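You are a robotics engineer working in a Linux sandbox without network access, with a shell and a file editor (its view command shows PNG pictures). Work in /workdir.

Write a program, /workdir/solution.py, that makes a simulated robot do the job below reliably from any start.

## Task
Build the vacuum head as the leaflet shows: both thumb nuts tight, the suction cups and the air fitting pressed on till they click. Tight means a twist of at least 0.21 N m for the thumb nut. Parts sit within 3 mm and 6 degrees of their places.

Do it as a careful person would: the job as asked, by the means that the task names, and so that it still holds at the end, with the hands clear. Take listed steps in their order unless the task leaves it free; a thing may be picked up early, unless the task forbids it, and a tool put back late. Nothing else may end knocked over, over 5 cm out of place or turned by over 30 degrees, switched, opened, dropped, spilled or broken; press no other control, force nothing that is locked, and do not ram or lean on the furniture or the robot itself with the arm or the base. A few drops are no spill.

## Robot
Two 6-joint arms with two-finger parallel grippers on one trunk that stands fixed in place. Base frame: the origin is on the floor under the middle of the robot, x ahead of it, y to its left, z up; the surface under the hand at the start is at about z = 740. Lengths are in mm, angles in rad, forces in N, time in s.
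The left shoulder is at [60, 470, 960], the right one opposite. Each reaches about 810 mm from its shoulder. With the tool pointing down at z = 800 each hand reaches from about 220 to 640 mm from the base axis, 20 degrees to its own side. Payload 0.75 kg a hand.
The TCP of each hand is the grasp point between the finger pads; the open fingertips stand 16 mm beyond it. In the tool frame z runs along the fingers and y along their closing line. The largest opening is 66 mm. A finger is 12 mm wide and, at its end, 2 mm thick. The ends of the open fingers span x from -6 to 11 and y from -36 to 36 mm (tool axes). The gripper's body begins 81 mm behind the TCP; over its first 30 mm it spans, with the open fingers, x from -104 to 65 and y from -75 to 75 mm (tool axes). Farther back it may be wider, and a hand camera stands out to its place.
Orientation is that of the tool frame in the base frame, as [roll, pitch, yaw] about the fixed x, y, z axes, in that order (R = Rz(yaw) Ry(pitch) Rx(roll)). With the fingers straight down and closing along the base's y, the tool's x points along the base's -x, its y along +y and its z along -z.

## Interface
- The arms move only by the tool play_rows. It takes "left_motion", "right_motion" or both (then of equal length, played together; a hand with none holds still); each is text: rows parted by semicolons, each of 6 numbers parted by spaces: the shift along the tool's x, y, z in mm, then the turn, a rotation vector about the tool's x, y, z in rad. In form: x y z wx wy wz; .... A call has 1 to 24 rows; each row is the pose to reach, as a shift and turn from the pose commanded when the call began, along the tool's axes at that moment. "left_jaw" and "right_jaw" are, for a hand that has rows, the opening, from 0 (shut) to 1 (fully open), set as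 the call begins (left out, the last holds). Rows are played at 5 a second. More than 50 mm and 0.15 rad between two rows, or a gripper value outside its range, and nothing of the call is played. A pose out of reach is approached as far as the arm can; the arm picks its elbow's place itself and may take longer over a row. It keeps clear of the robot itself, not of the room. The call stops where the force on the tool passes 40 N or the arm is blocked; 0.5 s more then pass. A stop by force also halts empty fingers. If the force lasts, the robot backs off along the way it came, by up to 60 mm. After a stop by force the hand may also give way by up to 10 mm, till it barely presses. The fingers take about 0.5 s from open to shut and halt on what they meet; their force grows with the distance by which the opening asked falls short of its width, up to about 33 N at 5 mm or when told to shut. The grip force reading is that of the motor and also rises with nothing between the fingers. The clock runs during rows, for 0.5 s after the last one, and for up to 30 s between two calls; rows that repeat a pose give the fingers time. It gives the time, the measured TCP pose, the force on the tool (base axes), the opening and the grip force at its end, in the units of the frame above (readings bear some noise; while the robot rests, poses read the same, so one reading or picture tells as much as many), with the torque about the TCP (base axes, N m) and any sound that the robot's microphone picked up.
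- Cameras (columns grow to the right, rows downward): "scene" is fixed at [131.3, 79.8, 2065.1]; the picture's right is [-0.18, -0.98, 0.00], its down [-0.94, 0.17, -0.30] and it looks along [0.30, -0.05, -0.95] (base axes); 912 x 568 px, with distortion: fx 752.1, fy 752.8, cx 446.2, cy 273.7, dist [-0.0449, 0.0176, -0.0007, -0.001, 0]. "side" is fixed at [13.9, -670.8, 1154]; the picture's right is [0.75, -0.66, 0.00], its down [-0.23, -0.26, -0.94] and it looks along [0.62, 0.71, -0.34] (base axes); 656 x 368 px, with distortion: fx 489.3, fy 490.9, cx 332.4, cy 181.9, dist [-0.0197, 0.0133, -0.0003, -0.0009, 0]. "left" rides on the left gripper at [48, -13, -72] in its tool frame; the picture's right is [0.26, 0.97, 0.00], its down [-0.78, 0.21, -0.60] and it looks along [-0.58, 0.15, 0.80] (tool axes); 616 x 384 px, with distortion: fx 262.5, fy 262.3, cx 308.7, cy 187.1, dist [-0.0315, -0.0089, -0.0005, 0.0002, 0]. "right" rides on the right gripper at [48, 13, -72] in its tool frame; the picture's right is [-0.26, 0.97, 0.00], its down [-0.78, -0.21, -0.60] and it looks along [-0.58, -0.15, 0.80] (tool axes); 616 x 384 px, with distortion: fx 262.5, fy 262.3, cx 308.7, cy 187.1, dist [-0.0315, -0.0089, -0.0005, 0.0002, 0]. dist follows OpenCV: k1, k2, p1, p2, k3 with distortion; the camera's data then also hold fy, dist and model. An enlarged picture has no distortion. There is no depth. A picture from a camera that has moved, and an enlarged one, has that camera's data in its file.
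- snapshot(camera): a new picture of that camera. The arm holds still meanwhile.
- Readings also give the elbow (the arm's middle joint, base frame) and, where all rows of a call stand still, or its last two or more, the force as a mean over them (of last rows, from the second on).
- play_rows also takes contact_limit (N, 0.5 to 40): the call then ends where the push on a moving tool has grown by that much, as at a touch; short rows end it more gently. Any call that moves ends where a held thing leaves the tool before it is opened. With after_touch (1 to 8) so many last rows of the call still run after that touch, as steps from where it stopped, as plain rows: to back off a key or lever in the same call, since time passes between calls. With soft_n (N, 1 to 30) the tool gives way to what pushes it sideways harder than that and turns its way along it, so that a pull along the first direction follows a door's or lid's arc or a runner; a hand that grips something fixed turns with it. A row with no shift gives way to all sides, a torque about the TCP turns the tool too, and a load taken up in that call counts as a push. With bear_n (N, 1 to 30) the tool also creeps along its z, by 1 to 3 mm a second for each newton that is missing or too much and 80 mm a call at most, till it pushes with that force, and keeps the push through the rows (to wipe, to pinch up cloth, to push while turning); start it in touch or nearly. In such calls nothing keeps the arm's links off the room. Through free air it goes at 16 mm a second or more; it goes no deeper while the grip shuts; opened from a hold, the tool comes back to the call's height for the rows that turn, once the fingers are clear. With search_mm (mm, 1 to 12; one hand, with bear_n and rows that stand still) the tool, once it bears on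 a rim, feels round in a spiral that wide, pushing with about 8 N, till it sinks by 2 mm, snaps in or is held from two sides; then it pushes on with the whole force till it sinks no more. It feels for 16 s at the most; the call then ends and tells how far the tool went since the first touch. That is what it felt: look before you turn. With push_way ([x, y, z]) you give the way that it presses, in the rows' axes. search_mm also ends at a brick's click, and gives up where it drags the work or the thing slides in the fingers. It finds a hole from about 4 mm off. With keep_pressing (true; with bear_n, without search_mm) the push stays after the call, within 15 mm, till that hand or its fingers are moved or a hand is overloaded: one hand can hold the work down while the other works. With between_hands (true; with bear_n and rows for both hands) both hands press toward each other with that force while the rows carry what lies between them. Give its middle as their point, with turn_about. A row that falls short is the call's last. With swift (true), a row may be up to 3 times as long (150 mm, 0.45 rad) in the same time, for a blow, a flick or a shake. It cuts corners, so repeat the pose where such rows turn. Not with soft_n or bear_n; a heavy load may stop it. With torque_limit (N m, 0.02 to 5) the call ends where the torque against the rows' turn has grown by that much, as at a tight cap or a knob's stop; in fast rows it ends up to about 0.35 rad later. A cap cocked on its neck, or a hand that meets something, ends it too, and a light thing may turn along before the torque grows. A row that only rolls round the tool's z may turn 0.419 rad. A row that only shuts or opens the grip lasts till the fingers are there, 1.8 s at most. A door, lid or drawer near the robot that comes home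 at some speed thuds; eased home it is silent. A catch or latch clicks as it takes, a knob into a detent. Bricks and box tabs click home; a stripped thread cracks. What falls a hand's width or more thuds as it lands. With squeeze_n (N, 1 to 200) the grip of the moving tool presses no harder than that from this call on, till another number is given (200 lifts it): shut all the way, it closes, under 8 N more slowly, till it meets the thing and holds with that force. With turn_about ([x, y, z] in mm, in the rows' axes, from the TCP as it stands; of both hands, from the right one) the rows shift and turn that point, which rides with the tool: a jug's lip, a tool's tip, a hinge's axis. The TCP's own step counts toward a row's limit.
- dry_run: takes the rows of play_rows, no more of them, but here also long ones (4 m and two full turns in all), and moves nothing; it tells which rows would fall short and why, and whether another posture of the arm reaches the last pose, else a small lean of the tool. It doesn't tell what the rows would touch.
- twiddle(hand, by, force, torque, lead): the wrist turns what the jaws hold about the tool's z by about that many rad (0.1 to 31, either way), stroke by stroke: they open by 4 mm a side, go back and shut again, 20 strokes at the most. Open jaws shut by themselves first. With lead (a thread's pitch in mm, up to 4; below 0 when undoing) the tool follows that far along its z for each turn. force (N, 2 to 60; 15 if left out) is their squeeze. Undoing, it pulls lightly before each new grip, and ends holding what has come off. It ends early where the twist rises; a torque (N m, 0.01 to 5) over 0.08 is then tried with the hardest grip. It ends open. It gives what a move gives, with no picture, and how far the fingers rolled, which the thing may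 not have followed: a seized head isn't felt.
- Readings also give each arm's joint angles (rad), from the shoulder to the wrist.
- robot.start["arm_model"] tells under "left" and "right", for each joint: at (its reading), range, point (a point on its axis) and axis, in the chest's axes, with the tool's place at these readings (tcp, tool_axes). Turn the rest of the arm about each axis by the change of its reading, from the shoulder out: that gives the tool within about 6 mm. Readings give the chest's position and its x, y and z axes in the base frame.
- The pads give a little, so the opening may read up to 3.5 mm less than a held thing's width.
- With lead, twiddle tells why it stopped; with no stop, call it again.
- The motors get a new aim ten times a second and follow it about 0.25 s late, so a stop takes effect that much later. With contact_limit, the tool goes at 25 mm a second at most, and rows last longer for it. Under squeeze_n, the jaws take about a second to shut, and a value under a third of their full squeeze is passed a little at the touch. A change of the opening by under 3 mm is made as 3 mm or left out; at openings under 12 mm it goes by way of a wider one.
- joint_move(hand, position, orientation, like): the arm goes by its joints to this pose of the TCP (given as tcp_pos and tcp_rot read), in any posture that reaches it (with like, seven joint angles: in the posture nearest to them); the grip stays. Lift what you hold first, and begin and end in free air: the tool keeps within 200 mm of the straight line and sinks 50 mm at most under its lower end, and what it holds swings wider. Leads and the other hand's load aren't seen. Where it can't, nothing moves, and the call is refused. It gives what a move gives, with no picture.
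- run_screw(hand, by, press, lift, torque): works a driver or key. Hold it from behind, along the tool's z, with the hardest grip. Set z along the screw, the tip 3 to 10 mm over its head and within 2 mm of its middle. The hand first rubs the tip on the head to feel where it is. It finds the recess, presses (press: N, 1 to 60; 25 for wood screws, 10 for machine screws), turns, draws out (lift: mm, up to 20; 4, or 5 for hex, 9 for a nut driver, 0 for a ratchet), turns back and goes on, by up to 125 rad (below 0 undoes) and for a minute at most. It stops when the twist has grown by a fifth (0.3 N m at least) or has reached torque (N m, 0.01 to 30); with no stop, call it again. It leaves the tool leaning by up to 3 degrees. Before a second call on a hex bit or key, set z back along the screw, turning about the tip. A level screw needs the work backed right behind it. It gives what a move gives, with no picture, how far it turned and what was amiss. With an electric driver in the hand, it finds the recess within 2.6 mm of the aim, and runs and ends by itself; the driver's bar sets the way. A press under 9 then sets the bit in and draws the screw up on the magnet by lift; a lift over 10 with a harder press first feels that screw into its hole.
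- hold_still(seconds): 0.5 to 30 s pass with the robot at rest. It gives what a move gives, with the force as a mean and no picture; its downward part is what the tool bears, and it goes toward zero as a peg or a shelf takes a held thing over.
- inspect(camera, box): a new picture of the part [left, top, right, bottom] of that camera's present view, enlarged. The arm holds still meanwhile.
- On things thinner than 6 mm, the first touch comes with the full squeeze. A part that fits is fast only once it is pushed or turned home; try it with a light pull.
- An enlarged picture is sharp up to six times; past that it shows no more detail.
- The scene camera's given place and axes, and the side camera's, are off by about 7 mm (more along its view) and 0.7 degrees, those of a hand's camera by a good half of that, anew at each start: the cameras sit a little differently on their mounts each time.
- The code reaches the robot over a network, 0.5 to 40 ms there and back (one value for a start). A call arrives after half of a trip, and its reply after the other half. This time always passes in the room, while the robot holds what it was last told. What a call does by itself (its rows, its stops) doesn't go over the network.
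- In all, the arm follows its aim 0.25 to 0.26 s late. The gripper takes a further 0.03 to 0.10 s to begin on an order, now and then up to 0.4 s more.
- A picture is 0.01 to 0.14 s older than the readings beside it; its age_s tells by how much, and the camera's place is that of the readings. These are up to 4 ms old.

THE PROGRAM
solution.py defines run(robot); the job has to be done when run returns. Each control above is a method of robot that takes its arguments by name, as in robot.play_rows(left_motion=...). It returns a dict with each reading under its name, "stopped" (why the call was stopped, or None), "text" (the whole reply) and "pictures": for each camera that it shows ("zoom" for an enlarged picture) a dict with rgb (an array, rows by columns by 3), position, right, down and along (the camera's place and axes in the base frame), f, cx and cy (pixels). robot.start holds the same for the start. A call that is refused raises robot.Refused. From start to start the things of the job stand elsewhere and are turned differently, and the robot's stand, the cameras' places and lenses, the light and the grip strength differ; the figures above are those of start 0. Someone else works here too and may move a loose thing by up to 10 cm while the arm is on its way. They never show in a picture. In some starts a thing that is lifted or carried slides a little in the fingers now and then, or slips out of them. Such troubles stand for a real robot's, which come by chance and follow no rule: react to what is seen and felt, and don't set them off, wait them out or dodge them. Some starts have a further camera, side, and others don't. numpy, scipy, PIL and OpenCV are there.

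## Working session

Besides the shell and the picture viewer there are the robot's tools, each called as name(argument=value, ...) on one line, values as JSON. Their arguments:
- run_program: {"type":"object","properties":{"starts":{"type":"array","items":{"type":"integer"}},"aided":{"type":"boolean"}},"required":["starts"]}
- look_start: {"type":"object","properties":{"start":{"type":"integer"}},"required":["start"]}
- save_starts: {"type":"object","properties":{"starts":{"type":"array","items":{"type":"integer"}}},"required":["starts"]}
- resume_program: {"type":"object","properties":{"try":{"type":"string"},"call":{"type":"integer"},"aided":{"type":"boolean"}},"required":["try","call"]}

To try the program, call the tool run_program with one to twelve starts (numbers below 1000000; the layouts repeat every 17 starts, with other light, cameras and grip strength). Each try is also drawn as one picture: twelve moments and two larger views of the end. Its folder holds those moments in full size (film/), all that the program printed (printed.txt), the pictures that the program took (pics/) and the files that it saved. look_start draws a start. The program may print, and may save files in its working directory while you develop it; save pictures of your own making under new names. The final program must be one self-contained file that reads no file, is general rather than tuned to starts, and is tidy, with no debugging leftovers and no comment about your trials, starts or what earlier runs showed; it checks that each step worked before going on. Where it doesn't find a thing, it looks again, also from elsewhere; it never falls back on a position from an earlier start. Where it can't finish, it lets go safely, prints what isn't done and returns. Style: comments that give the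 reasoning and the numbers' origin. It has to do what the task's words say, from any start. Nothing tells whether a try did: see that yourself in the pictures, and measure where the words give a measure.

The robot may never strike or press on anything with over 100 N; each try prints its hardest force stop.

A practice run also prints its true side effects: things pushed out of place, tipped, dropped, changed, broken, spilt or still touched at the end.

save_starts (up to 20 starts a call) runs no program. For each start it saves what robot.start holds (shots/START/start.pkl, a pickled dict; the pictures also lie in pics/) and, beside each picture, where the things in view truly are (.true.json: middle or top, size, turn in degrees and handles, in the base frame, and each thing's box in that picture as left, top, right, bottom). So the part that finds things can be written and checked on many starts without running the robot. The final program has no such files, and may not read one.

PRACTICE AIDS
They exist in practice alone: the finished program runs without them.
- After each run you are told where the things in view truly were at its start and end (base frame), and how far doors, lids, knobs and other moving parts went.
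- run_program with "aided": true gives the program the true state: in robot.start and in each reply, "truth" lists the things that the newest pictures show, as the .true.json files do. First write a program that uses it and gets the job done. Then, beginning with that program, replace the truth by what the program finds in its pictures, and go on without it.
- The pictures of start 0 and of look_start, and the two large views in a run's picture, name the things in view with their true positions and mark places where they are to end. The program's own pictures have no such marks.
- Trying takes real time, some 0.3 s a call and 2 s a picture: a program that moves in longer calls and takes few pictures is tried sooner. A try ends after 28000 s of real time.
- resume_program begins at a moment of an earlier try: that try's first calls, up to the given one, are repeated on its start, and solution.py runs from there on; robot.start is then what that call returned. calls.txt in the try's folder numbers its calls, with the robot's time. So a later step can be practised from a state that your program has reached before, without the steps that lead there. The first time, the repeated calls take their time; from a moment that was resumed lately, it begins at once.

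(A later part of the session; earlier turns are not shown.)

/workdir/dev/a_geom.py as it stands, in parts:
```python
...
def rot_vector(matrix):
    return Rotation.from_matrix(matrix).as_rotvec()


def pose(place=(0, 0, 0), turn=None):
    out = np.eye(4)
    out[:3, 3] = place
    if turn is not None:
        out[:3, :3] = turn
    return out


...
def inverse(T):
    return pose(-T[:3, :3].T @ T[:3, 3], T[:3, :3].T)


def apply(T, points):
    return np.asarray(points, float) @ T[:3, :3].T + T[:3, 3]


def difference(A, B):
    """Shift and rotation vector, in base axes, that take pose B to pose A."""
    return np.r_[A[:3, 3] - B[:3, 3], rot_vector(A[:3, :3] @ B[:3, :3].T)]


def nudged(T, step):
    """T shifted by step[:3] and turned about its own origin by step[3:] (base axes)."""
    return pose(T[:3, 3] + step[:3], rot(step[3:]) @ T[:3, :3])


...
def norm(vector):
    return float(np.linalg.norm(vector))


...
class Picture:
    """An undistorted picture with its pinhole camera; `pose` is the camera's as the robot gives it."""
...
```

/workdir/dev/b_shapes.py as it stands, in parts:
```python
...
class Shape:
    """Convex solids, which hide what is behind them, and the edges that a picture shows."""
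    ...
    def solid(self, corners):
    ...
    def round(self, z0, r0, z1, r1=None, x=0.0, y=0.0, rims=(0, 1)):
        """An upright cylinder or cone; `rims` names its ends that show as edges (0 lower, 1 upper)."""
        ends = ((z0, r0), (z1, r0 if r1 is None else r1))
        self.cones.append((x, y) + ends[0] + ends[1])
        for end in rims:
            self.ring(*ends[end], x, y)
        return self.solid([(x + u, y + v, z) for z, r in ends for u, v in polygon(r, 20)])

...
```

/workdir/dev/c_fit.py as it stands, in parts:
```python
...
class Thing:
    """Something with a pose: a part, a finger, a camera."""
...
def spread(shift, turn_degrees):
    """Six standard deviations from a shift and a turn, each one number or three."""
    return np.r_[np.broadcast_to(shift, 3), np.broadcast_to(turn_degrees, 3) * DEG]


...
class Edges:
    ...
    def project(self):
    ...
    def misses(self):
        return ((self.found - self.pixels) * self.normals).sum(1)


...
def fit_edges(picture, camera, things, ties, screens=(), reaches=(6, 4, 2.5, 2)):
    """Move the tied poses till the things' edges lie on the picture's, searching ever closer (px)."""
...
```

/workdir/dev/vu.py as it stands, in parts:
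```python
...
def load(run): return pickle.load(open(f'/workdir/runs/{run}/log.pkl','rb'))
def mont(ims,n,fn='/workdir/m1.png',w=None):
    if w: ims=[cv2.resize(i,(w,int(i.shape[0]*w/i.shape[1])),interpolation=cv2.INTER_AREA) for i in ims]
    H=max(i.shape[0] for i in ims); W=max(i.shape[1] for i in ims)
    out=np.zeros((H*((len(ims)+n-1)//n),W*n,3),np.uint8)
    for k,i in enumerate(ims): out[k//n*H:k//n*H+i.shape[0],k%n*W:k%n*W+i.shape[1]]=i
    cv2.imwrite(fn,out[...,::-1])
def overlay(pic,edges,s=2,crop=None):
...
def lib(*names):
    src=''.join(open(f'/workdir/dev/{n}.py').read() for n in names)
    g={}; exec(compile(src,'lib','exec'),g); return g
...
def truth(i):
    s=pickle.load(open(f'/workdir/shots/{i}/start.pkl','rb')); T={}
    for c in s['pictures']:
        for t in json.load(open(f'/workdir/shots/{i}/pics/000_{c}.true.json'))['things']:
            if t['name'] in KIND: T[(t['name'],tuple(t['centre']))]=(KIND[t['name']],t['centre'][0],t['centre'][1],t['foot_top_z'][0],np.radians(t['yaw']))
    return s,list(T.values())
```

run_program(starts=[2,5,7,10,13,16,21,28])

```text
start 2: the program ran to its end; ended at 65 s after 55 calls; force stops 0; side effects: none; picture: runs/008_start2/film.png
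truly, at the start (base frame, mm): flange plate middle [529.0, 30.0, 769.0], turned -56.0 degrees; guide block middle [389.0, 291.0, 752.0], turned -98.0 degrees; keeper plate middle [566.0, 254.0, 745.0], turned -60.0 degrees; brass plunger middle [575.0, -245.0, 773.0], turned -75.0 degrees; brass plunger middle [586.0, -285.0, 773.0], turned -75.0 degrees; brass plunger middle [597.0, -326.0, 773.0], turned -75.0 degrees; suction cup middle [444.0, -201.0, 751.0], turned -73.0 degrees; suction cup middle [624.0, -124.0, 751.0], turned -83.0 degrees; suction cup middle [557.0, -167.0, 751.0], turned -119.0 degrees; thumb nut middle [347.0, -105.0, 748.0], turned -101.0 degrees; thumb nut middle [441.0, -152.0, 748.0], turned -106.0 degrees; air fitting middle [608.0, -366.0, 766.0], turned -75.0 degrees; plunger holder middle [592.0, -306.0, 750.0], turned -75.0 degrees
truly, at the end (base frame, mm): flange plate middle [529.0, 30.0, 769.0], turned -56.0 degrees; guide block middle [389.0, 291.0, 752.0], turned -98.0 degrees; keeper plate middle [566.0, 254.0, 745.0], turned -60.0 degrees; brass plunger middle [575.0, -245.0, 773.0], turned -75.0 degrees; brass plunger middle [586.0, -285.0, 773.0], turned -75.0 degrees; brass plunger middle [597.0, -326.0, 773.0], turned -75.0 degrees; suction cup middle [444.0, -201.0, 751.0], turned -73.0 degrees; suction cup middle [624.0, -124.0, 751.0], turned -83.0 degrees; suction cup middle [557.0, -167.0, 751.0], turned -119.0 degrees; thumb nut middle [347.0, -105.0, 748.0], turned -101.0 degrees; thumb nut middle [441.0, -152.0, 748.0], turned -106.0 degrees; air fitting middle [608.0, -366.0, 766.0], turned -75.0 degrees

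start 5: the program ran to its end; ended at 66 s after 55 calls; force stops 0; side effects: none; picture: runs/008_start5/film.png
truly, at the start (base frame, mm): flange plate middle [538.0, -1.0, 769.0], turned -71.0 degrees; guide block middle [378.0, 250.0, 752.0], turned -46.0 degrees; keeper plate middle [546.0, 237.0, 745.0], turned -120.0 degrees; brass plunger middle [585.0, -204.0, 773.0], turned -84.0 degrees; brass plunger middle [589.0, -246.0, 773.0], turned -84.0 degrees; brass plunger middle [594.0, -288.0, 773.0], turned -84.0 degrees; suction cup middle [457.0, -211.0, 751.0], turned -86.0 degrees; suction cup middle [592.0, -144.0, 751.0], turned -86.0 degrees; suction cup middle [503.0, -183.0, 751.0], turned -87.0 degrees; thumb nut middle [331.0, -57.0, 748.0], turned -97.0 degrees; thumb nut middle [401.0, -179.0, 748.0], turned -101.0 degrees; air fitting middle [599.0, -330.0, 766.0], turned -84.0 degrees; plunger holder middle [592.0, -267.0, 750.0], turned -84.0 degrees
truly, at the end (base frame, mm): flange plate middle [538.0, -1.0, 769.0], turned -71.0 degrees; guide block middle [378.0, 250.0, 752.0], turned -46.0 degrees; keeper plate middle [546.0, 237.0, 745.0], turned -120.0 degrees; brass plunger middle [585.0, -204.0, 773.0], turned -84.0 degrees; brass plunger middle [589.0, -246.0, 773.0], turned -84.0 degrees; brass plunger middle [594.0, -288.0, 773.0], turned -84.0 degrees; suction cup middle [457.0, -211.0, 751.0], turned -86.0 degrees; suction cup middle [592.0, -144.0, 751.0], turned -86.0 degrees; suction cup middle [503.0, -183.0, 751.0], turned -87.0 degrees; thumb nut middle [331.0, -57.0, 748.0], turned -97.0 degrees; thumb nut middle [401.0, -179.0, 748.0], turned -101.0 degrees; air fitting middle [599.0,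 -330.0, 766.0], turned -84.0 degrees

start 7: the program ran to its end; ended at 66 s after 55 calls; force stops 0; side effects: none; picture: runs/008_start7/film.png
truly, at the start (base frame, mm): flange plate middle [484.0, 28.0, 769.0], turned -65.0 degrees; guide block middle [474.0, 267.0, 752.0], turned -74.0 degrees; keeper plate middle [558.0, 310.0, 745.0], turned -88.0 degrees; brass plunger middle [577.0, -203.0, 773.0], turned -79.0 degrees; brass plunger middle [586.0, -244.0, 773.0], turned -79.0 degrees; brass plunger middle [594.0, -285.0, 773.0], turned -79.0 degrees; suction cup middle [423.0, -200.0, 751.0], turned -109.0 degrees; suction cup middle [467.0, -205.0, 751.0], turned -114.0 degrees; suction cup middle [448.0, -334.0, 751.0], turned -118.0 degrees; thumb nut middle [449.0, -151.0, 748.0], turned -78.0 degrees; thumb nut middle [551.0, -135.0, 748.0], turned -111.0 degrees; air fitting middle [602.0, -326.0, 766.0], turned -79.0 degrees; plunger holder middle [590.0, -265.0, 750.0], turned -79.0 degrees; leaflet middle [752.0, 102.0, 873.0], turned -95.0 degrees
truly, at the end (base frame, mm): flange plate middle [484.0, 28.0, 769.0], turned -65.0 degrees; guide block middle [474.0, 267.0, 752.0], turned -74.0 degrees; keeper plate middle [558.0, 310.0, 745.0], turned -88.0 degrees; brass plunger middle [577.0, -203.0, 773.0], turned -79.0 degrees; brass plunger middle [586.0, -244.0, 773.0], turned -79.0 degrees; brass plunger middle [594.0, -285.0, 773.0], turned -79.0 degrees; suction cup middle [423.0, -200.0, 751.0], turned -109.0 degrees; suction cup middle [467.0, -205.0, 751.0], turned -114.0 degrees; suction cup middle [448.0, -334.0, 751.0], turned -118.0 degrees; thumb nut middle [449.0, -151.0, 748.0], turned -78.0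 degrees; thumb nut middle [551.0, -135.0, 748.0], turned -111.0 degrees; air fitting middle [602.0, -326.0, 766.0], turned -79.0 degrees

start 10: the program ran to its end; ended at 65 s after 55 calls; force stops 0; side effects: none; picture: runs/008_start10/film.png
truly, at the start (base frame, mm): flange plate middle [526.0, 13.0, 769.0], turned -123.0 degrees; guide block middle [400.0, 288.0, 752.0], turned -84.0 degrees; keeper plate middle [654.0, 251.0, 745.0], turned -110.0 degrees; brass plunger middle [574.0, -245.0, 773.0], turned -77.0 degrees; brass plunger middle [583.0, -286.0, 773.0], turned -77.0 degrees; brass plunger middle [593.0, -327.0, 773.0], turned -77.0 degrees; suction cup middle [415.0, -213.0, 751.0], turned -76.0 degrees; suction cup middle [477.0, -233.0, 751.0], turned -118.0 degrees; suction cup middle [513.0, -303.0, 751.0], turned -86.0 degrees; thumb nut middle [576.0, -168.0, 748.0], turned -70.0 degrees; thumb nut middle [388.0, -259.0, 748.0], turned -94.0 degrees; air fitting middle [602.0, -368.0, 766.0], turned -77.0 degrees
truly, at the end (base frame, mm): flange plate middle [526.0, 13.0, 769.0], turned -123.0 degrees; guide block middle [400.0, 288.0, 752.0], turned -84.0 degrees; keeper plate middle [654.0, 251.0, 745.0], turned -110.0 degrees; brass plunger middle [574.0, -245.0, 773.0], turned -77.0 degrees; brass plunger middle [583.0, -286.0, 773.0], turned -77.0 degrees; brass plunger middle [593.0, -327.0, 773.0], turned -77.0 degrees; suction cup middle [415.0, -213.0, 751.0], turned -76.0 degrees; suction cup middle [477.0, -233.0, 751.0], turned -118.0 degrees; suction cup middle [513.0, -303.0, 751.0], turned -86.0 degrees; thumb nut middle [576.0, -168.0, 748.0], turned -70.0 degrees; thumb nut middle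 [388.0, -259.0, 748.0], turned -94.0 degrees; air fitting middle [602.0, -368.0, 766.0], turned -77.0 degrees

start 13: the program ran to its end; ended at 66 s after 55 calls; force stops 0; side effects: none; picture: runs/008_start13/film.png
truly, at the start (base frame, mm): flange plate middle [520.0, -3.0, 769.0], turned -97.0 degrees; guide block middle [418.0, 215.0, 752.0], turned -103.0 degrees; keeper plate middle [515.0, 284.0, 745.0], turned -104.0 degrees; brass plunger middle [648.0, -231.0, 773.0], turned -117.0 degrees; brass plunger middle [630.0, -268.0, 773.0], turned -117.0 degrees; brass plunger middle [611.0, -306.0, 773.0], turned -117.0 degrees; suction cup middle [394.0, -137.0, 751.0], turned -101.0 degrees; suction cup middle [519.0, -239.0, 751.0], turned -93.0 degrees; suction cup middle [399.0, -191.0, 751.0], turned -62.0 degrees; thumb nut middle [455.0, -159.0, 748.0], turned -80.0 degrees; thumb nut middle [323.0, -220.0, 748.0], turned -67.0 degrees; air fitting middle [592.0, -343.0, 766.0], turned -117.0 degrees; plunger holder middle [620.0, -287.0, 750.0], turned -117.0 degrees
truly, at the end (base frame, mm): flange plate middle [520.0, -3.0, 769.0], turned -97.0 degrees; guide block middle [418.0, 215.0, 752.0], turned -103.0 degrees; keeper plate middle [515.0, 284.0, 745.0], turned -104.0 degrees; brass plunger middle [648.0, -231.0, 773.0], turned -117.0 degrees; brass plunger middle [630.0, -268.0, 773.0], turned -117.0 degrees; brass plunger middle [611.0, -306.0, 773.0], turned -117.0 degrees; suction cup middle [394.0, -137.0, 751.0], turned -101.0 degrees; suction cup middle [519.0, -239.0, 751.0], turned -93.0 degrees; suction cup middle [399.0, -191.0, 751.0], turned -62.0 degrees; thumb nut middle [455.0, -159.0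, 748.0], turned -80.0 degrees; thumb nut middle [323.0, -220.0, 748.0], turned -67.0 degrees; air fitting middle [592.0, -343.0, 766.0], turned -117.0 degrees

start 16: the program ran to its end; ended at 66 s after 55 calls; force stops 0; side effects: none; picture: runs/008_start16/film.png
truly, at the start (base frame, mm): flange plate middle [474.0, -13.0, 769.0], turned -76.0 degrees; guide block middle [494.0, 239.0, 752.0], turned -106.0 degrees; keeper plate middle [670.0, 207.0, 745.0], turned -98.0 degrees; brass plunger middle [573.0, -173.0, 773.0], turned -83.0 degrees; brass plunger middle [578.0, -215.0, 773.0], turned -83.0 degrees; brass plunger middle [583.0, -257.0, 773.0], turned -83.0 degrees; suction cup middle [477.0, -206.0, 751.0], turned -61.0 degrees; suction cup middle [450.0, -251.0, 751.0], turned -69.0 degrees; suction cup middle [390.0, -331.0, 751.0], turned -86.0 degrees; thumb nut middle [350.0, -68.0, 748.0], turned -90.0 degrees; thumb nut middle [386.0, -220.0, 748.0], turned -80.0 degrees; air fitting middle [588.0, -298.0, 766.0], turned -83.0 degrees; plunger holder middle [580.0, -236.0, 750.0], turned -83.0 degrees
truly, at the end (base frame, mm): flange plate middle [474.0, -13.0, 769.0], turned -76.0 degrees; guide block middle [494.0, 239.0, 752.0], turned -106.0 degrees; keeper plate middle [670.0, 207.0, 745.0], turned -98.0 degrees; brass plunger middle [573.0, -173.0, 773.0], turned -83.0 degrees; brass plunger middle [578.0, -215.0, 773.0], turned -83.0 degrees; brass plunger middle [583.0, -257.0, 773.0], turned -83.0 degrees; suction cup middle [477.0, -206.0, 751.0], turned -61.0 degrees; suction cup middle [450.0, -251.0, 751.0], turned -69.0 degrees; suction cup middle [390.0, -331.0, 751.0], turned -86.0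 degrees; thumb nut middle [350.0, -68.0, 748.0], turned -90.0 degrees; thumb nut middle [386.0, -220.0, 748.0], turned -80.0 degrees; air fitting middle [588.0, -298.0, 766.0], turned -83.0 degrees

start 21: the program ran to its end; ended at 67 s after 55 calls; force stops 0; side effects: none; picture: runs/008_start21/film.png
truly, at the start (base frame, mm): flange plate middle [532.0, 2.0, 769.0], turned -85.0 degrees; guide block middle [405.0, 240.0, 752.0], turned -94.0 degrees; keeper plate middle [589.0, 261.0, 745.0], turned -78.0 degrees; brass plunger middle [617.0, -142.0, 773.0], turned -107.0 degrees; brass plunger middle [605.0, -182.0, 773.0], turned -107.0 degrees; brass plunger middle [592.0, -222.0, 773.0], turned -107.0 degrees; suction cup middle [413.0, -95.0, 751.0], turned -70.0 degrees; suction cup middle [402.0, -142.0, 751.0], turned -112.0 degrees; suction cup middle [482.0, -354.0, 751.0], turned -116.0 degrees; thumb nut middle [343.0, -74.0, 748.0], turned -71.0 degrees; thumb nut middle [408.0, -274.0, 748.0], turned -117.0 degrees; air fitting middle [580.0, -262.0, 766.0], turned -107.0 degrees; plunger holder middle [598.0, -202.0, 750.0], turned -107.0 degrees
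truly, at the end (base frame, mm): flange plate middle [532.0, 2.0, 769.0], turned -85.0 degrees; guide block middle [405.0, 240.0, 752.0], turned -94.0 degrees; keeper plate middle [589.0, 261.0, 745.0], turned -78.0 degrees; brass plunger middle [617.0, -142.0, 773.0], turned -107.0 degrees; brass plunger middle [605.0, -182.0, 773.0], turned -107.0 degrees; brass plunger middle [592.0, -222.0, 773.0], turned -107.0 degrees; suction cup middle [413.0, -95.0, 751.0], turned -70.0 degrees; suction cup middle [402.0, -142.0, 751.0], turned -112.0 degrees; suction cup middle [482.0, -354.0, 751.0], turned -116.0 degrees; thumb nut middle [343.0, -74.0, 748.0], turned -71.0 degrees; thumb nut middle [408.0, -274.0, 748.0], turned -117.0 degrees; air fitting middle [580.0, -262.0, 766.0], turned -107.0 degrees

start 28: the program ran to its end; ended at 65 s after 55 calls; force stops 0; side effects: none; picture: runs/008_start28/film.png
truly, at the start (base frame, mm): flange plate middle [525.0, 26.0, 769.0], turned -64.0 degrees; guide block middle [393.0, 284.0, 752.0], turned -106.0 degrees; keeper plate middle [563.0, 282.0, 745.0], turned -89.0 degrees; brass plunger middle [586.0, -168.0, 773.0], turned -75.0 degrees; brass plunger middle [597.0, -209.0, 773.0], turned -75.0 degrees; brass plunger middle [607.0, -250.0, 773.0], turned -75.0 degrees; suction cup middle [452.0, -158.0, 751.0], turned -127.0 degrees; suction cup middle [501.0, -179.0, 751.0], turned -68.0 degrees; suction cup middle [457.0, -345.0, 751.0], turned -106.0 degrees; thumb nut middle [358.0, -158.0, 748.0], turned -65.0 degrees; thumb nut middle [407.0, -280.0, 748.0], turned -92.0 degrees; air fitting middle [618.0, -290.0, 766.0], turned -75.0 degrees; plunger holder middle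 [602.0, -229.0, 750.0], turned -75.0 degrees
truly, at the end (base frame, mm): flange plate middle [525.0, 26.0, 769.0], turned -64.0 degrees; guide block middle [393.0, 284.0, 752.0], turned -106.0 degrees; keeper plate middle [563.0, 282.0, 745.0], turned -89.0 degrees; brass plunger middle [586.0, -168.0, 773.0], turned -75.0 degrees; brass plunger middle [597.0, -209.0, 773.0], turned -75.0 degrees; brass plunger middle [607.0, -250.0, 773.0], turned -75.0 degrees; suction cup middle [452.0, -158.0, 751.0], turned -127.0 degrees; suction cup middle [501.0, -179.0, 751.0], turned -68.0 degrees; suction cup middle [457.0, -345.0, 751.0], turned -106.0 degrees; thumb nut middle [358.0, -158.0, 748.0], turned -65.0 degrees; thumb nut middle [407.0, -280.0, 748.0], turned -92.0 degrees; air fitting middle [618.0, -290.0, 766.0], turned -75.0 degrees
```

```bash
cd /workdir; cat >> dev/vu.py <<'E'
CAL=[2,5,7,10,13,16,21,28]
def true_things(i,g):
    s,T=truth(i)
    if not any(t[0]=='holder' for t in T):
        pl=[t for t in T if t[0] in('plunger','fitting')]; T.append(('holder',np.mean([t[1] for t in pl]),np.mean([t[2] for t in pl]),740,pl[0][4]))
    return [g['Thing'](t[0],g['flat_pose'](*t[1:])) for t in T]
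E
cat > dev/t5.py <<'E'
import sys,time; sys.path.insert(0,'dev')
from vu import *; G=lib('a_geom','b_shapes','c_fit'); globals().update(G)
np.set_printoptions(precision=2,suppress=True,linewidth=200)
import collections
S=collections.defaultdict(list); ims=[]
for i in CAL:
    L,st=load(f'008_start{i}'); P=[l for l in L if 'pic' in l]
    pic=Picture(P[0]['pic']); th=true_things(i,G); cam=Thing('cam',pic.pose)
    e=fit_edges(pic,cam,th,[Tie(cam,None,spread(15,1))]+[Tie(t,None,spread((.5,.5,.01),(.01,.01,.5))) for t in th],reaches=(20,15,12,8,6,4,2.5,2))
    d=difference(cam.pose,pic.pose); print(i,d[:3],d[3:]/DEG,np.round([t.support for t in th],2))
    ims.append(overlay(pic,e,1))
    pr=lambda X:pic.project(apply(inverse(cam.pose),X))
    X,Y=np.meshgrid(np.arange(260,640,10.),np.arange(-400,400,10.)); uv=pr(np.stack([X,Y,0*X+740],-1)).astype(np.float32)
    tb=cv2.remap(pic.rgb,uv,None,cv2.INTER_LINEAR).reshape(-1,3); t0=np.median(tb,0)
    f=lambda c:(lambda l:np.array([l[...,0]-l[...,1],l[...,2]-l[...,1],l[...,1]]).T)(np.log((c+10)/(t0+10)))
    S['table'].append(t0); S['tlo'].append(np.percentile(f(tb),8,axis=0)); S['thi'].append(np.percentile(f(tb),92,axis=0))
    for t in th:
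        p={'flange':(30,0,10),'block':(55,0,24),'keeper':(55,0,10),'holder':(0,-18,20),'plunger':(0,0,35),'cup':(0,0,23),'nut':(9,0,16),'fitting':(5,0,37)}[t.kind]
        u=np.round(pr(apply(t.pose,p))).astype(int); S[t.kind].append(f(pic.rgb[u[1],u[0]]))
for k,v in S.items(): v=np.array(v); print(k,v.min(0),np.median(v,0),v.max(0))
mont(ims[:4],2)
E
python3 dev/t5.py
```

```text
2 [-4.17  1.27  4.27] [-0.25  0.43 -0.5 ] [0.9  0.99 0.96 0.67 0.75 0.7  1.   1.   1.   1.   1.   0.6  0.96]
5 [-3.01  6.81 -7.7 ] [-0.17  0.51  0.27] [0.87 0.98 0.98 0.69 0.57 0.67 1.   1.   1.   0.97 0.88 0.69 0.41]
7 [-1.42  2.53  0.51] [ 0.06  0.23 -0.04] [0.91 1.   0.97 0.95 0.96 0.96 1.   1.   1.   0.96 0.95 0.88 0.97]
10 [6.9  4.01 4.86] [ 0.65 -0.01  0.22] [0.92 0.97 0.95 0.88 0.95 1.   1.   1.   1.   0.98 0.98 0.88 0.99]
13 [-0.75 -0.2  -1.41] [-0.33  0.22 -0.1 ] [0.94 1.   0.88 0.81 0.95 0.88 1.   1.   0.92 0.93 0.98 0.85 0.98]
16 [  2.06  -1.04 -14.82] [-0.21  0.08 -0.55] [0.92 0.98 0.96 1.   0.95 0.95 1.   1.   1.   1.   1.   0.89 0.98]
21 [ 5.56 -2.11 18.29] [-1.04 -0.21 -0.15] [0.94 0.95 0.94 0.92 0.85 0.92 1.   1.   1.   1.   0.98 0.86 0.99]
28 [-3.16 -3.52 11.86] [-0.15  0.18  0.58] [0.91 0.98 0.96 0.82 0.86 0.81 1.   1.   1.   1.   0.98 0.74 0.96]
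table [147.   128.91  99.5 ] [179.34 153.42 137.93] [194.15 175.52 160.49]
tlo [-0.14 -0.02 -0.18] [-0.12 -0.02 -0.14] [-0.11 -0.01 -0.1 ]
thi [0.01 0.1  0.06] [0.01 0.12 0.07] [0.01 0.15 0.08]
flange [-0.14  0.12  0.26] [-0.12  0.14  0.39] [-0.11  0.18  0.56]
block [-0.29 -0.63  0.29] [-0.27 -0.5   0.33] [-0.23 -0.44  0.35]
keeper [-0.11  0.13 -0.75] [-0.1   0.16 -0.57] [-0.1   0.17 -0.4 ]
plunger [ 0.13 -0.88 -0.63] [ 0.2  -0.73 -0.58] [ 0.24 -0.55 -0.33]
cup [-0.61  0.54 -0.29] [-0.51  0.65 -0.13] [-0.45  0.69 -0.09]
nut [ 0.37  0.08 -0.73] [ 0.56  0.12 -0.22] [ 0.95  0.13 -0.11]
fitting [ 0.27 -0.48 -0.41] [ 0.34 -0.33 -0.06] [ 0.46 -0.27 -0.01]
holder [-0.14  0.15 -0.08] [-0.14  0.17 -0.04] [-0.13  0.19  0.01]
```

View /workdir/m1.png

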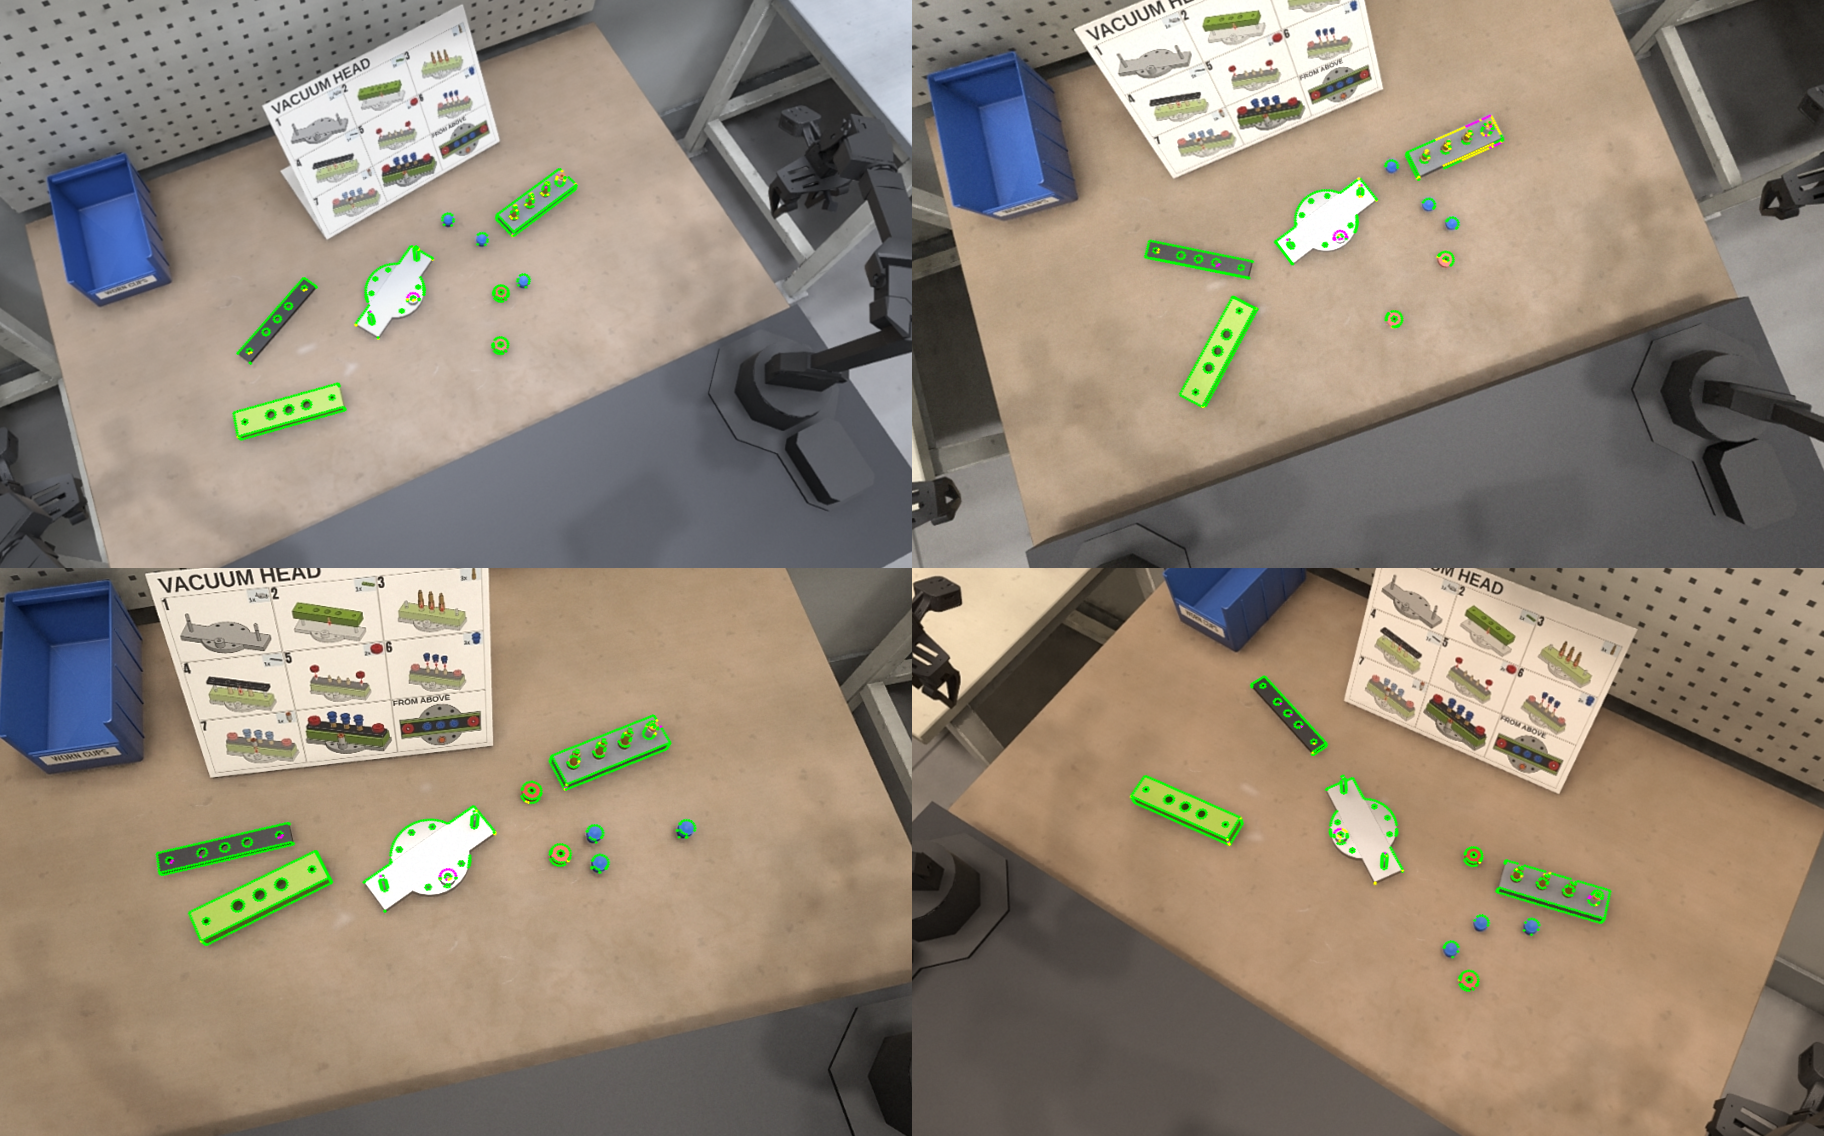

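```bash
cd /workdir; cat > dev/t6.py <<'E'
import sys,time; sys.path.insert(0,'dev')
from vu import *; G=lib('a_geom','b_shapes','c_fit'); globals().update(G)
from scipy.optimize import least_squares
np.set_printoptions(precision=2,suppress=True,linewidth=200)
def rp(r,h): return pose(r[h+'_tcp_pos'],Rotation.from_euler('xyz',r[h+'_tcp_rot']).as_matrix())
for i in (2,5,7):
    L,st=load(f'008_start{i}')
    for l in [l for l in L if l['tag']=='fing'][::3]:
        M=inverse(rp(l['r'],l['h']))@Picture(l['pic']).pose; print(l['h'],M[:3,3],rot_vector(M[:3,:3])/DEG,l['r'][l['h']+'_width'])
L,st=load('006_start1'); F=[l for l in L if l['tag']=='fing' and l['h']=='right']
print([l['r']['right_width'] for l in F])
def ray(k,uv):
    l=F[k]; raw=l['pic']; pic=Picture(raw); M=inverse(rp(l['r'],'right'))@pic.pose
    u=cv2.undistortPoints(np.array([[uv]],float),pic.K,raw['dist'])[0,0]
    return M[:3,3],M[:3,:3]@np.r_[u,1],l['r']['right_width']
def tri(obs):
    A=[];b=[]
    for k,side,uv in obs:
        o,d,w=ray(k,uv); o=o-[0,side*w/2,0]; o=o*[1,side,1]; d=d*[1,side,1]; d/=norm(d); Pm=np.eye(3)-np.outer(d,d); A.append(Pm); b.append(Pm@o)
    return np.linalg.lstsq(np.vstack(A),np.concatenate(b),rcond=None)[0]
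print(tri([(0,-1,(227,154)),(2,-1,(268,143))]),tri([(0,-1,(236,173)),(2,-1,(275,163))]),tri([(0,1,(392,111)),(2,1,(345,124))]),tri([(0,1,(393,134)),(2,1,(348,141))]))
print(tri([(0,-1,(227,154)),(2,-1,(268,143)),(0,1,(392,111)),(2,1,(345,124))]),tri([(0,-1,(236,173)),(2,-1,(275,163)),(0,1,(393,134)),(2,1,(348,141))]))
print('base',tri([(0,1,(519,363)),(2,1,(438,378))]),'bend',tri([(0,-1,(100,225)),(2,-1,(150,213))]))
ims=[np.clip((l['pic']['rgb']/255.)**.55*255,0,255).astype(np.uint8) for l in (F[0],F[2],F[3])]
L,st=load('008_start7'); ims+=[np.clip((l['pic']['rgb']/255.)**.55*255,0,255).astype(np.uint8) for l in L if l['tag']=='fingz' and l['h']=='left']
mont(ims,3)
E
python3 dev/t6.py
```

```text
left [ 48.25 -12.59 -72.92] [-31.24 -24.06  72.49] 40.0
right [ 48.68  12.69 -71.48] [-25.81 -33.48 100.83] 40.0
left [ 48.52 -12.84 -72.7 ] [-31.12 -23.95  72.42] 40.0
right [ 48.75  12.3  -71.62] [-25.61 -33.41 100.86] 40.0
left [ 48.26 -12.69 -72.77] [-31.2  -23.95  72.53] 40.0
right [ 48.88  13.55 -71.38] [-25.7  -33.29 100.8 ] 40.0
[65.9, 46.0, 30.0, 16.9, 0.0]
[ 5.43  0.37 22.28] [-4.32  0.88 22.78] [ 4.87  0.54 24.85] [-4.37  0.44 26.13]
[ 5.64  0.32 22.46] [-2.71  0.05 21.42]
base [-26.9    8.05 -50.4 ] bend [ 10.76  29.19 -16.46]
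```

View /workdir/m1.png

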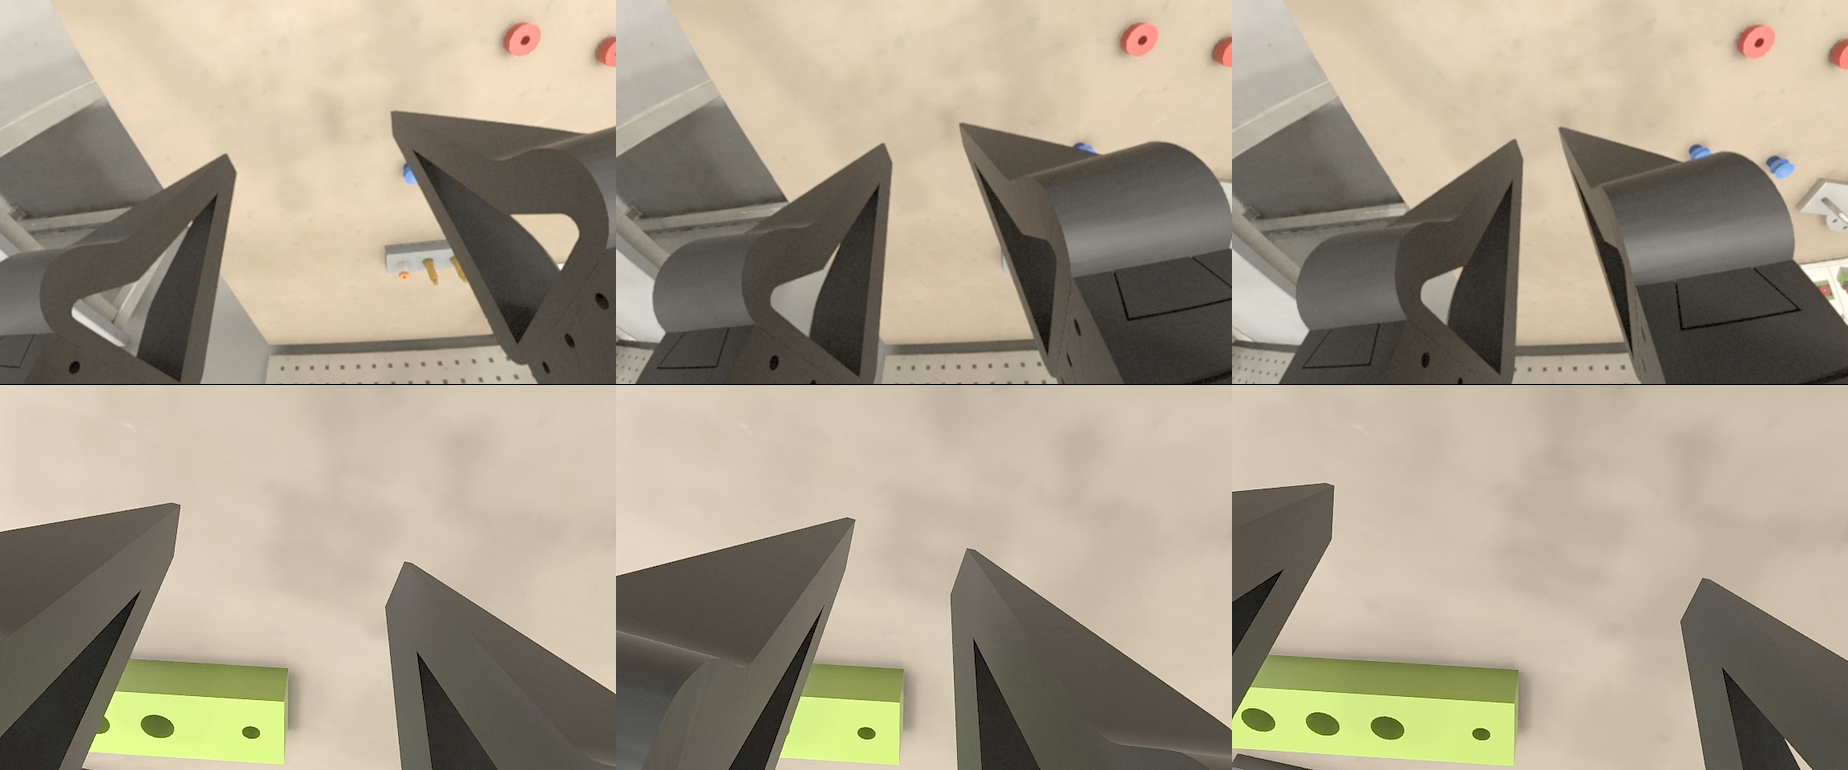

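```bash
cd /workdir; cat > dev/t7.py <<'E'
import sys,time; sys.path.insert(0,'dev')
from vu import *; G=lib('a_geom','b_shapes','c_fit'); globals().update(G)
from scipy.optimize import least_squares
np.set_printoptions(precision=2,suppress=True,linewidth=200)
def rp(r,h): return pose(r[h+'_tcp_pos'],Rotation.from_euler('xyz',r[h+'_tcp_rot']).as_matrix())
def lines(p): return [((p[0],p[2],p[3]),(p[1],p[2],p[3])),((p[0],p[2],p[3]),(p[4],p[5],-30)),((p[1],p[6],p[3]),(p[7],p[8],-12))]
def fshape(p,side):
    s=Shape(); s.lines=[tuple(np.array(q)*[1,side,1] for q in l) for l in lines(p)]; s.solid([(0,side*3,0),(.1,side*3,0),(0,side*3.1,0),(0,side*3,.1)]); return s
p=np.array([-4.,5.5,0,16,-21,0,1,11,22])
D=[]
for i in CAL:
    L,st=load(f'008_start{i}')
    for h in('left','right'):
        Ms=[inverse(rp(l['r'],h))@Picture(l['pic']).pose for l in L if 'pic' in l and l['h']==h and l['tag']!='scene']
        if i in(2,5): print(h,np.mean([M[:3,3] for M in Ms],0),np.std([M[:3,3] for M in Ms],0),np.std([rot_vector(M[:3,:3]@Ms[0][:3,:3].T)/DEG for M in Ms],0))
        M=pose(np.mean([M[:3,3] for M in Ms],0),Rotation.from_matrix([M[:3,:3] for M in Ms]).mean().as_matrix())
        F=[(Picture(l['pic']),l['r'][h+'_width']) for l in L if l['tag']=='fingz' and l['h']==h]
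        D.append(dict(h=h,M0=M,M=M.copy(),F=F,i=i))
for it in range(4):
    obs=[]; ims=[]
    for k,d in enumerate(D):
        for pic,w in d['F']:
            cam=Thing('cam',d['M'].copy()); th=[Thing('f',pose((0,s*w/2,0)),fshape(p,s)) for s in(-1,1)]
            e=fit_edges(pic,cam,th,[Tie(cam,None,spread(4,.4),d['M0'])],reaches=(50,40,30,20,12,8,6,4,3) if it<2 else (8,5,3))
            d['M']=cam.pose
            ok=(e.trust>.9)&(abs(e.misses())<3)
            obs.append((k,pic,w,e.owner[ok],e.curve[ok]%1000,pic.rays(e.found[ok])))
            if k in(0,3): ims.append(overlay(pic,e,1))
    def res(x):
        ln=np.array(lines(x[:9])); out=[]
        for k,pic,w,own,cv,rays in obs:
            M=nudged(D[k]['M0'],x[9+6*k:15+6*k]*spread(4,.4)); s=own*2-1
            AB=ln[cv].copy(); AB[:,:,1]=(AB[:,:,1]+w/2)*s[:,None]; AB=apply(inverse(M),AB)
            n=np.cross(AB[:,0],AB[:,1]); out.append((n*rays).sum(1)/np.hypot(n[:,0],n[:,1])*pic.f/2)
        return np.concatenate(out+[x[9:]])
    x0=np.r_[p,np.concatenate([difference(d['M'],d['M0'])/spread(4,.4) for d in D])]
    r=least_squares(res,x0,loss='soft_l1',max_nfev=15); p=r.x[:9]; print(p,np.sqrt(np.mean(r.fun**2))*2)
    for k,d in enumerate(D): d['M']=nudged(d['M0'],r.x[9+6*k:15+6*k]*spread(4,.4))
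X=r.x[9:].reshape(-1,6)*[4,4,4,.4,.4,.4]; print(X[:6]); print(X[::2].mean(0),X[1::2].mean(0),X.std(0))
print(D[0]['M0'],D[1]['M0'])
pickle.dump({(d['i'],d['h']):(d['M0'],d['M']) for d in D},open('dev/mounts.pkl','wb'))
mont(ims,3)
E
python3 dev/t7.py
```

```text
left [ 48.32 -12.64 -72.78] [0.14 0.15 0.16] [0.09 0.07 0.02]
right [ 48.67  12.93 -71.54] [0.2  0.43 0.13] [0.07 0.06 0.03]
left [ 48.5  -12.86 -72.7 ] [0.2  0.24 0.11] [0.04 0.04 0.02]
right [ 48.88  12.36 -71.42] [0.48 0.41 0.18] [0.04 0.02 0.04]
[  0.4   10.47  -0.03  16.08 -16.29   3.44   0.36  15.85  14.25] 2.2061882494254177
[  0.15  10.02  -0.08  15.87 -16.32   4.43   1.8   15.64  14.17] 0.47872680057504746
[  0.16  10.04  -0.09  15.81 -16.31   4.51   1.97  15.6   14.24] 0.222046372888246
[  0.16  10.04  -0.09  15.82 -16.3    4.51   1.97  15.6   14.24] 0.22082273223543317
[[-2.73 -0.78 -0.87  0.28 -0.16 -0.24]
 [-0.04 -3.88  3.71 -0.01  0.1   0.03]
 [-0.53 -1.5   2.98 -0.49  0.01  0.17]
 [-1.9  -3.18  4.96  0.09  0.06 -0.04]
 [ 4.04  2.49 -1.28 -0.1   0.02 -0.51]
 [-0.94  2.99 -5.4   0.31  0.36 -0.11]]
[ 1.38 -1.97 -1.68 -0.05 -0.01 -0.24] [-1.06 -1.12  1.68  0.08  0.03 -0.03] [2.91 2.55 4.01 0.26 0.15 0.26]
[[  0.26  -0.78  -0.58  48.32]
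 [  0.97   0.2    0.15 -12.64]
 [ -0.    -0.6    0.8  -72.78]
 [  0.     0.     0.     1.  ]] [[ -0.26  -0.77  -0.58  48.67]
 [  0.97  -0.21  -0.15  12.93]
 [  0.    -0.6    0.8  -71.54]
 [  0.     0.     0.     1.  ]]
```

View /workdir/m1.png

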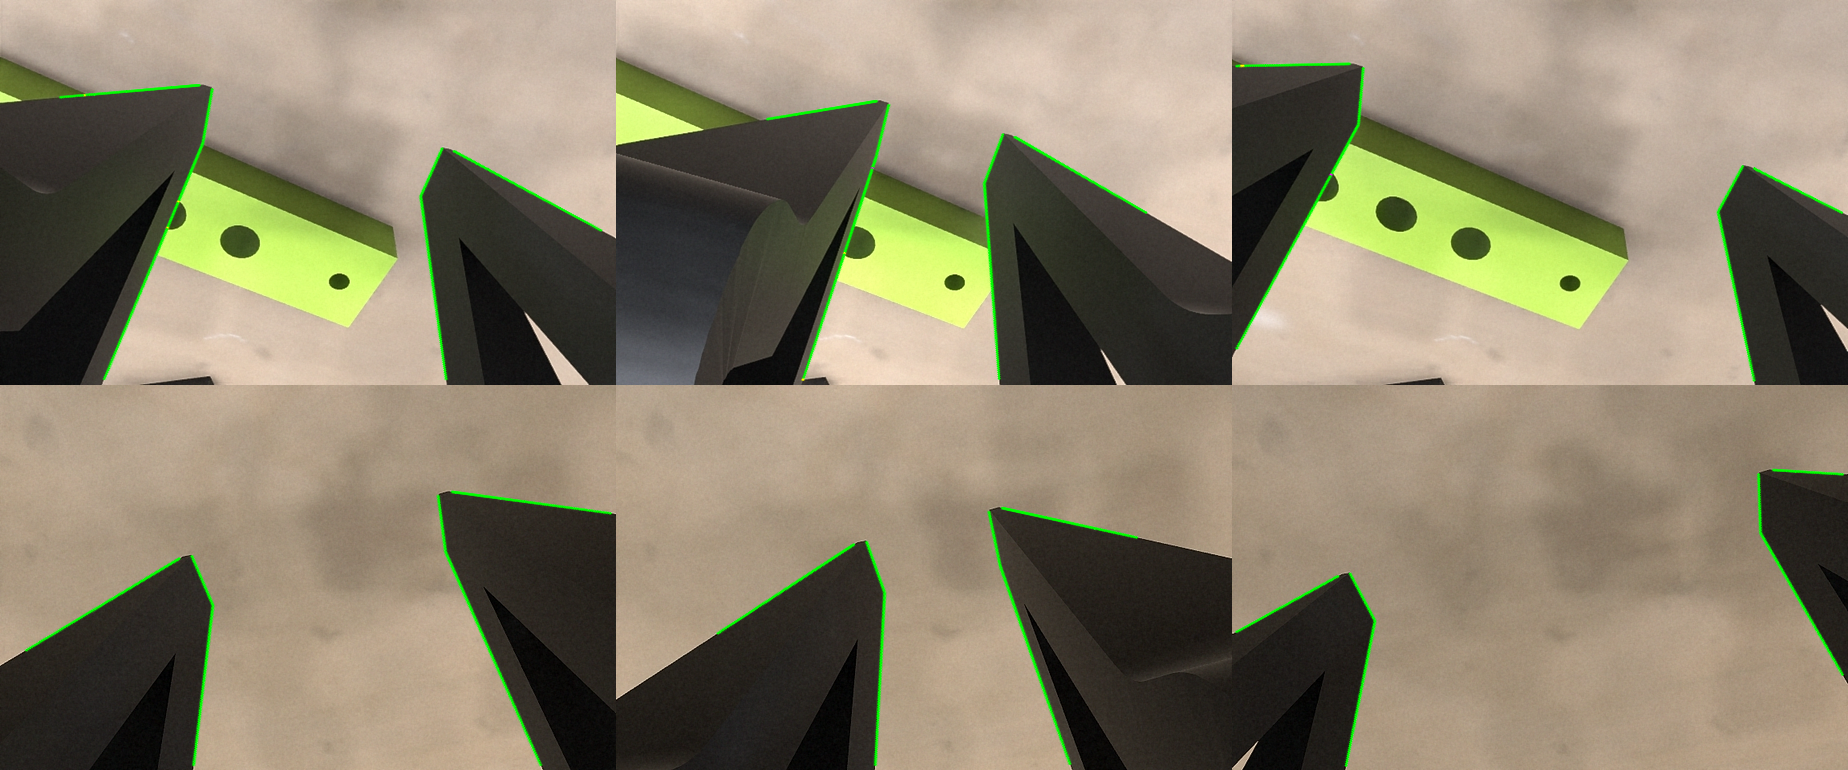

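```bash
cd /workdir; cat >> dev/b_shapes.py <<'E'


def finger_shape(side):
    """One finger in the tool frame with the jaws shut (side -1 or 1), measured in the hand pictures.
    Its three straight edges near the tip show where the camera sits on its mount."""
    shape = Shape()
    mirror = np.array([1, side, 1])
    tip = np.array([(0.2, 0, 15.8), (10, 0, 15.8), (0.2, 2, 15.8), (10, 2, 15.8)])
    shape.solid(np.vstack([tip, [(18, 4, -24), (18, 19.5, -24), (-27, 7.5, -60), (-27, 35, -60)]]) * mirror)
    shape.solid(np.array([(x, y, z) for y in (5, 32) for x, z in
                          ((10, -16), (19, -21), (27, -29), (30, -37), (28, -45), (-5, -75), (-27, -60))]) * mirror)
    shape.lines = [(a * mirror, b * mirror) for a, b in np.array(
        [(tip[0], tip[1]), (tip[0], (-16.3, 4.5, -30)), (tip[3], (15.6, 14.2, -12))])]
    return shape


FINGERS = {side: finger_shape(side) for side in (-1, 1)}
E
cat > dev/t8.py <<'E'
import sys,time; sys.path.insert(0,'dev')
from vu import *; G=lib('a_geom','b_shapes','c_fit'); globals().update(G)
MM=pickle.load(open('dev/mounts.pkl','rb'))
ims=[]
L,st=load('008_start7')
for l in L:
    if l['tag']=='fing':
        h=l['h']; pic=Picture(l['pic']); M=MM[7,h][1]; w=l['r'][h+'_width']
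        im=np.clip((pic.rgb.clip(0,255)/255.)**.6*255,0,255).astype(np.uint8)
        for s in(-1,1):
            for c,_ in FINGERS[s].solids:
                uv=pic.project(apply(inverse(M),c+[0,s*w/2,0])).clip(-3000,3000)
                cv2.polylines(im,[cv2.convexHull(uv.astype(np.int32))],True,(255,0,0),1)
        ims.append(im)
mont(ims,3)
E
python3 dev/t8.py
```

```text
(no output)
```

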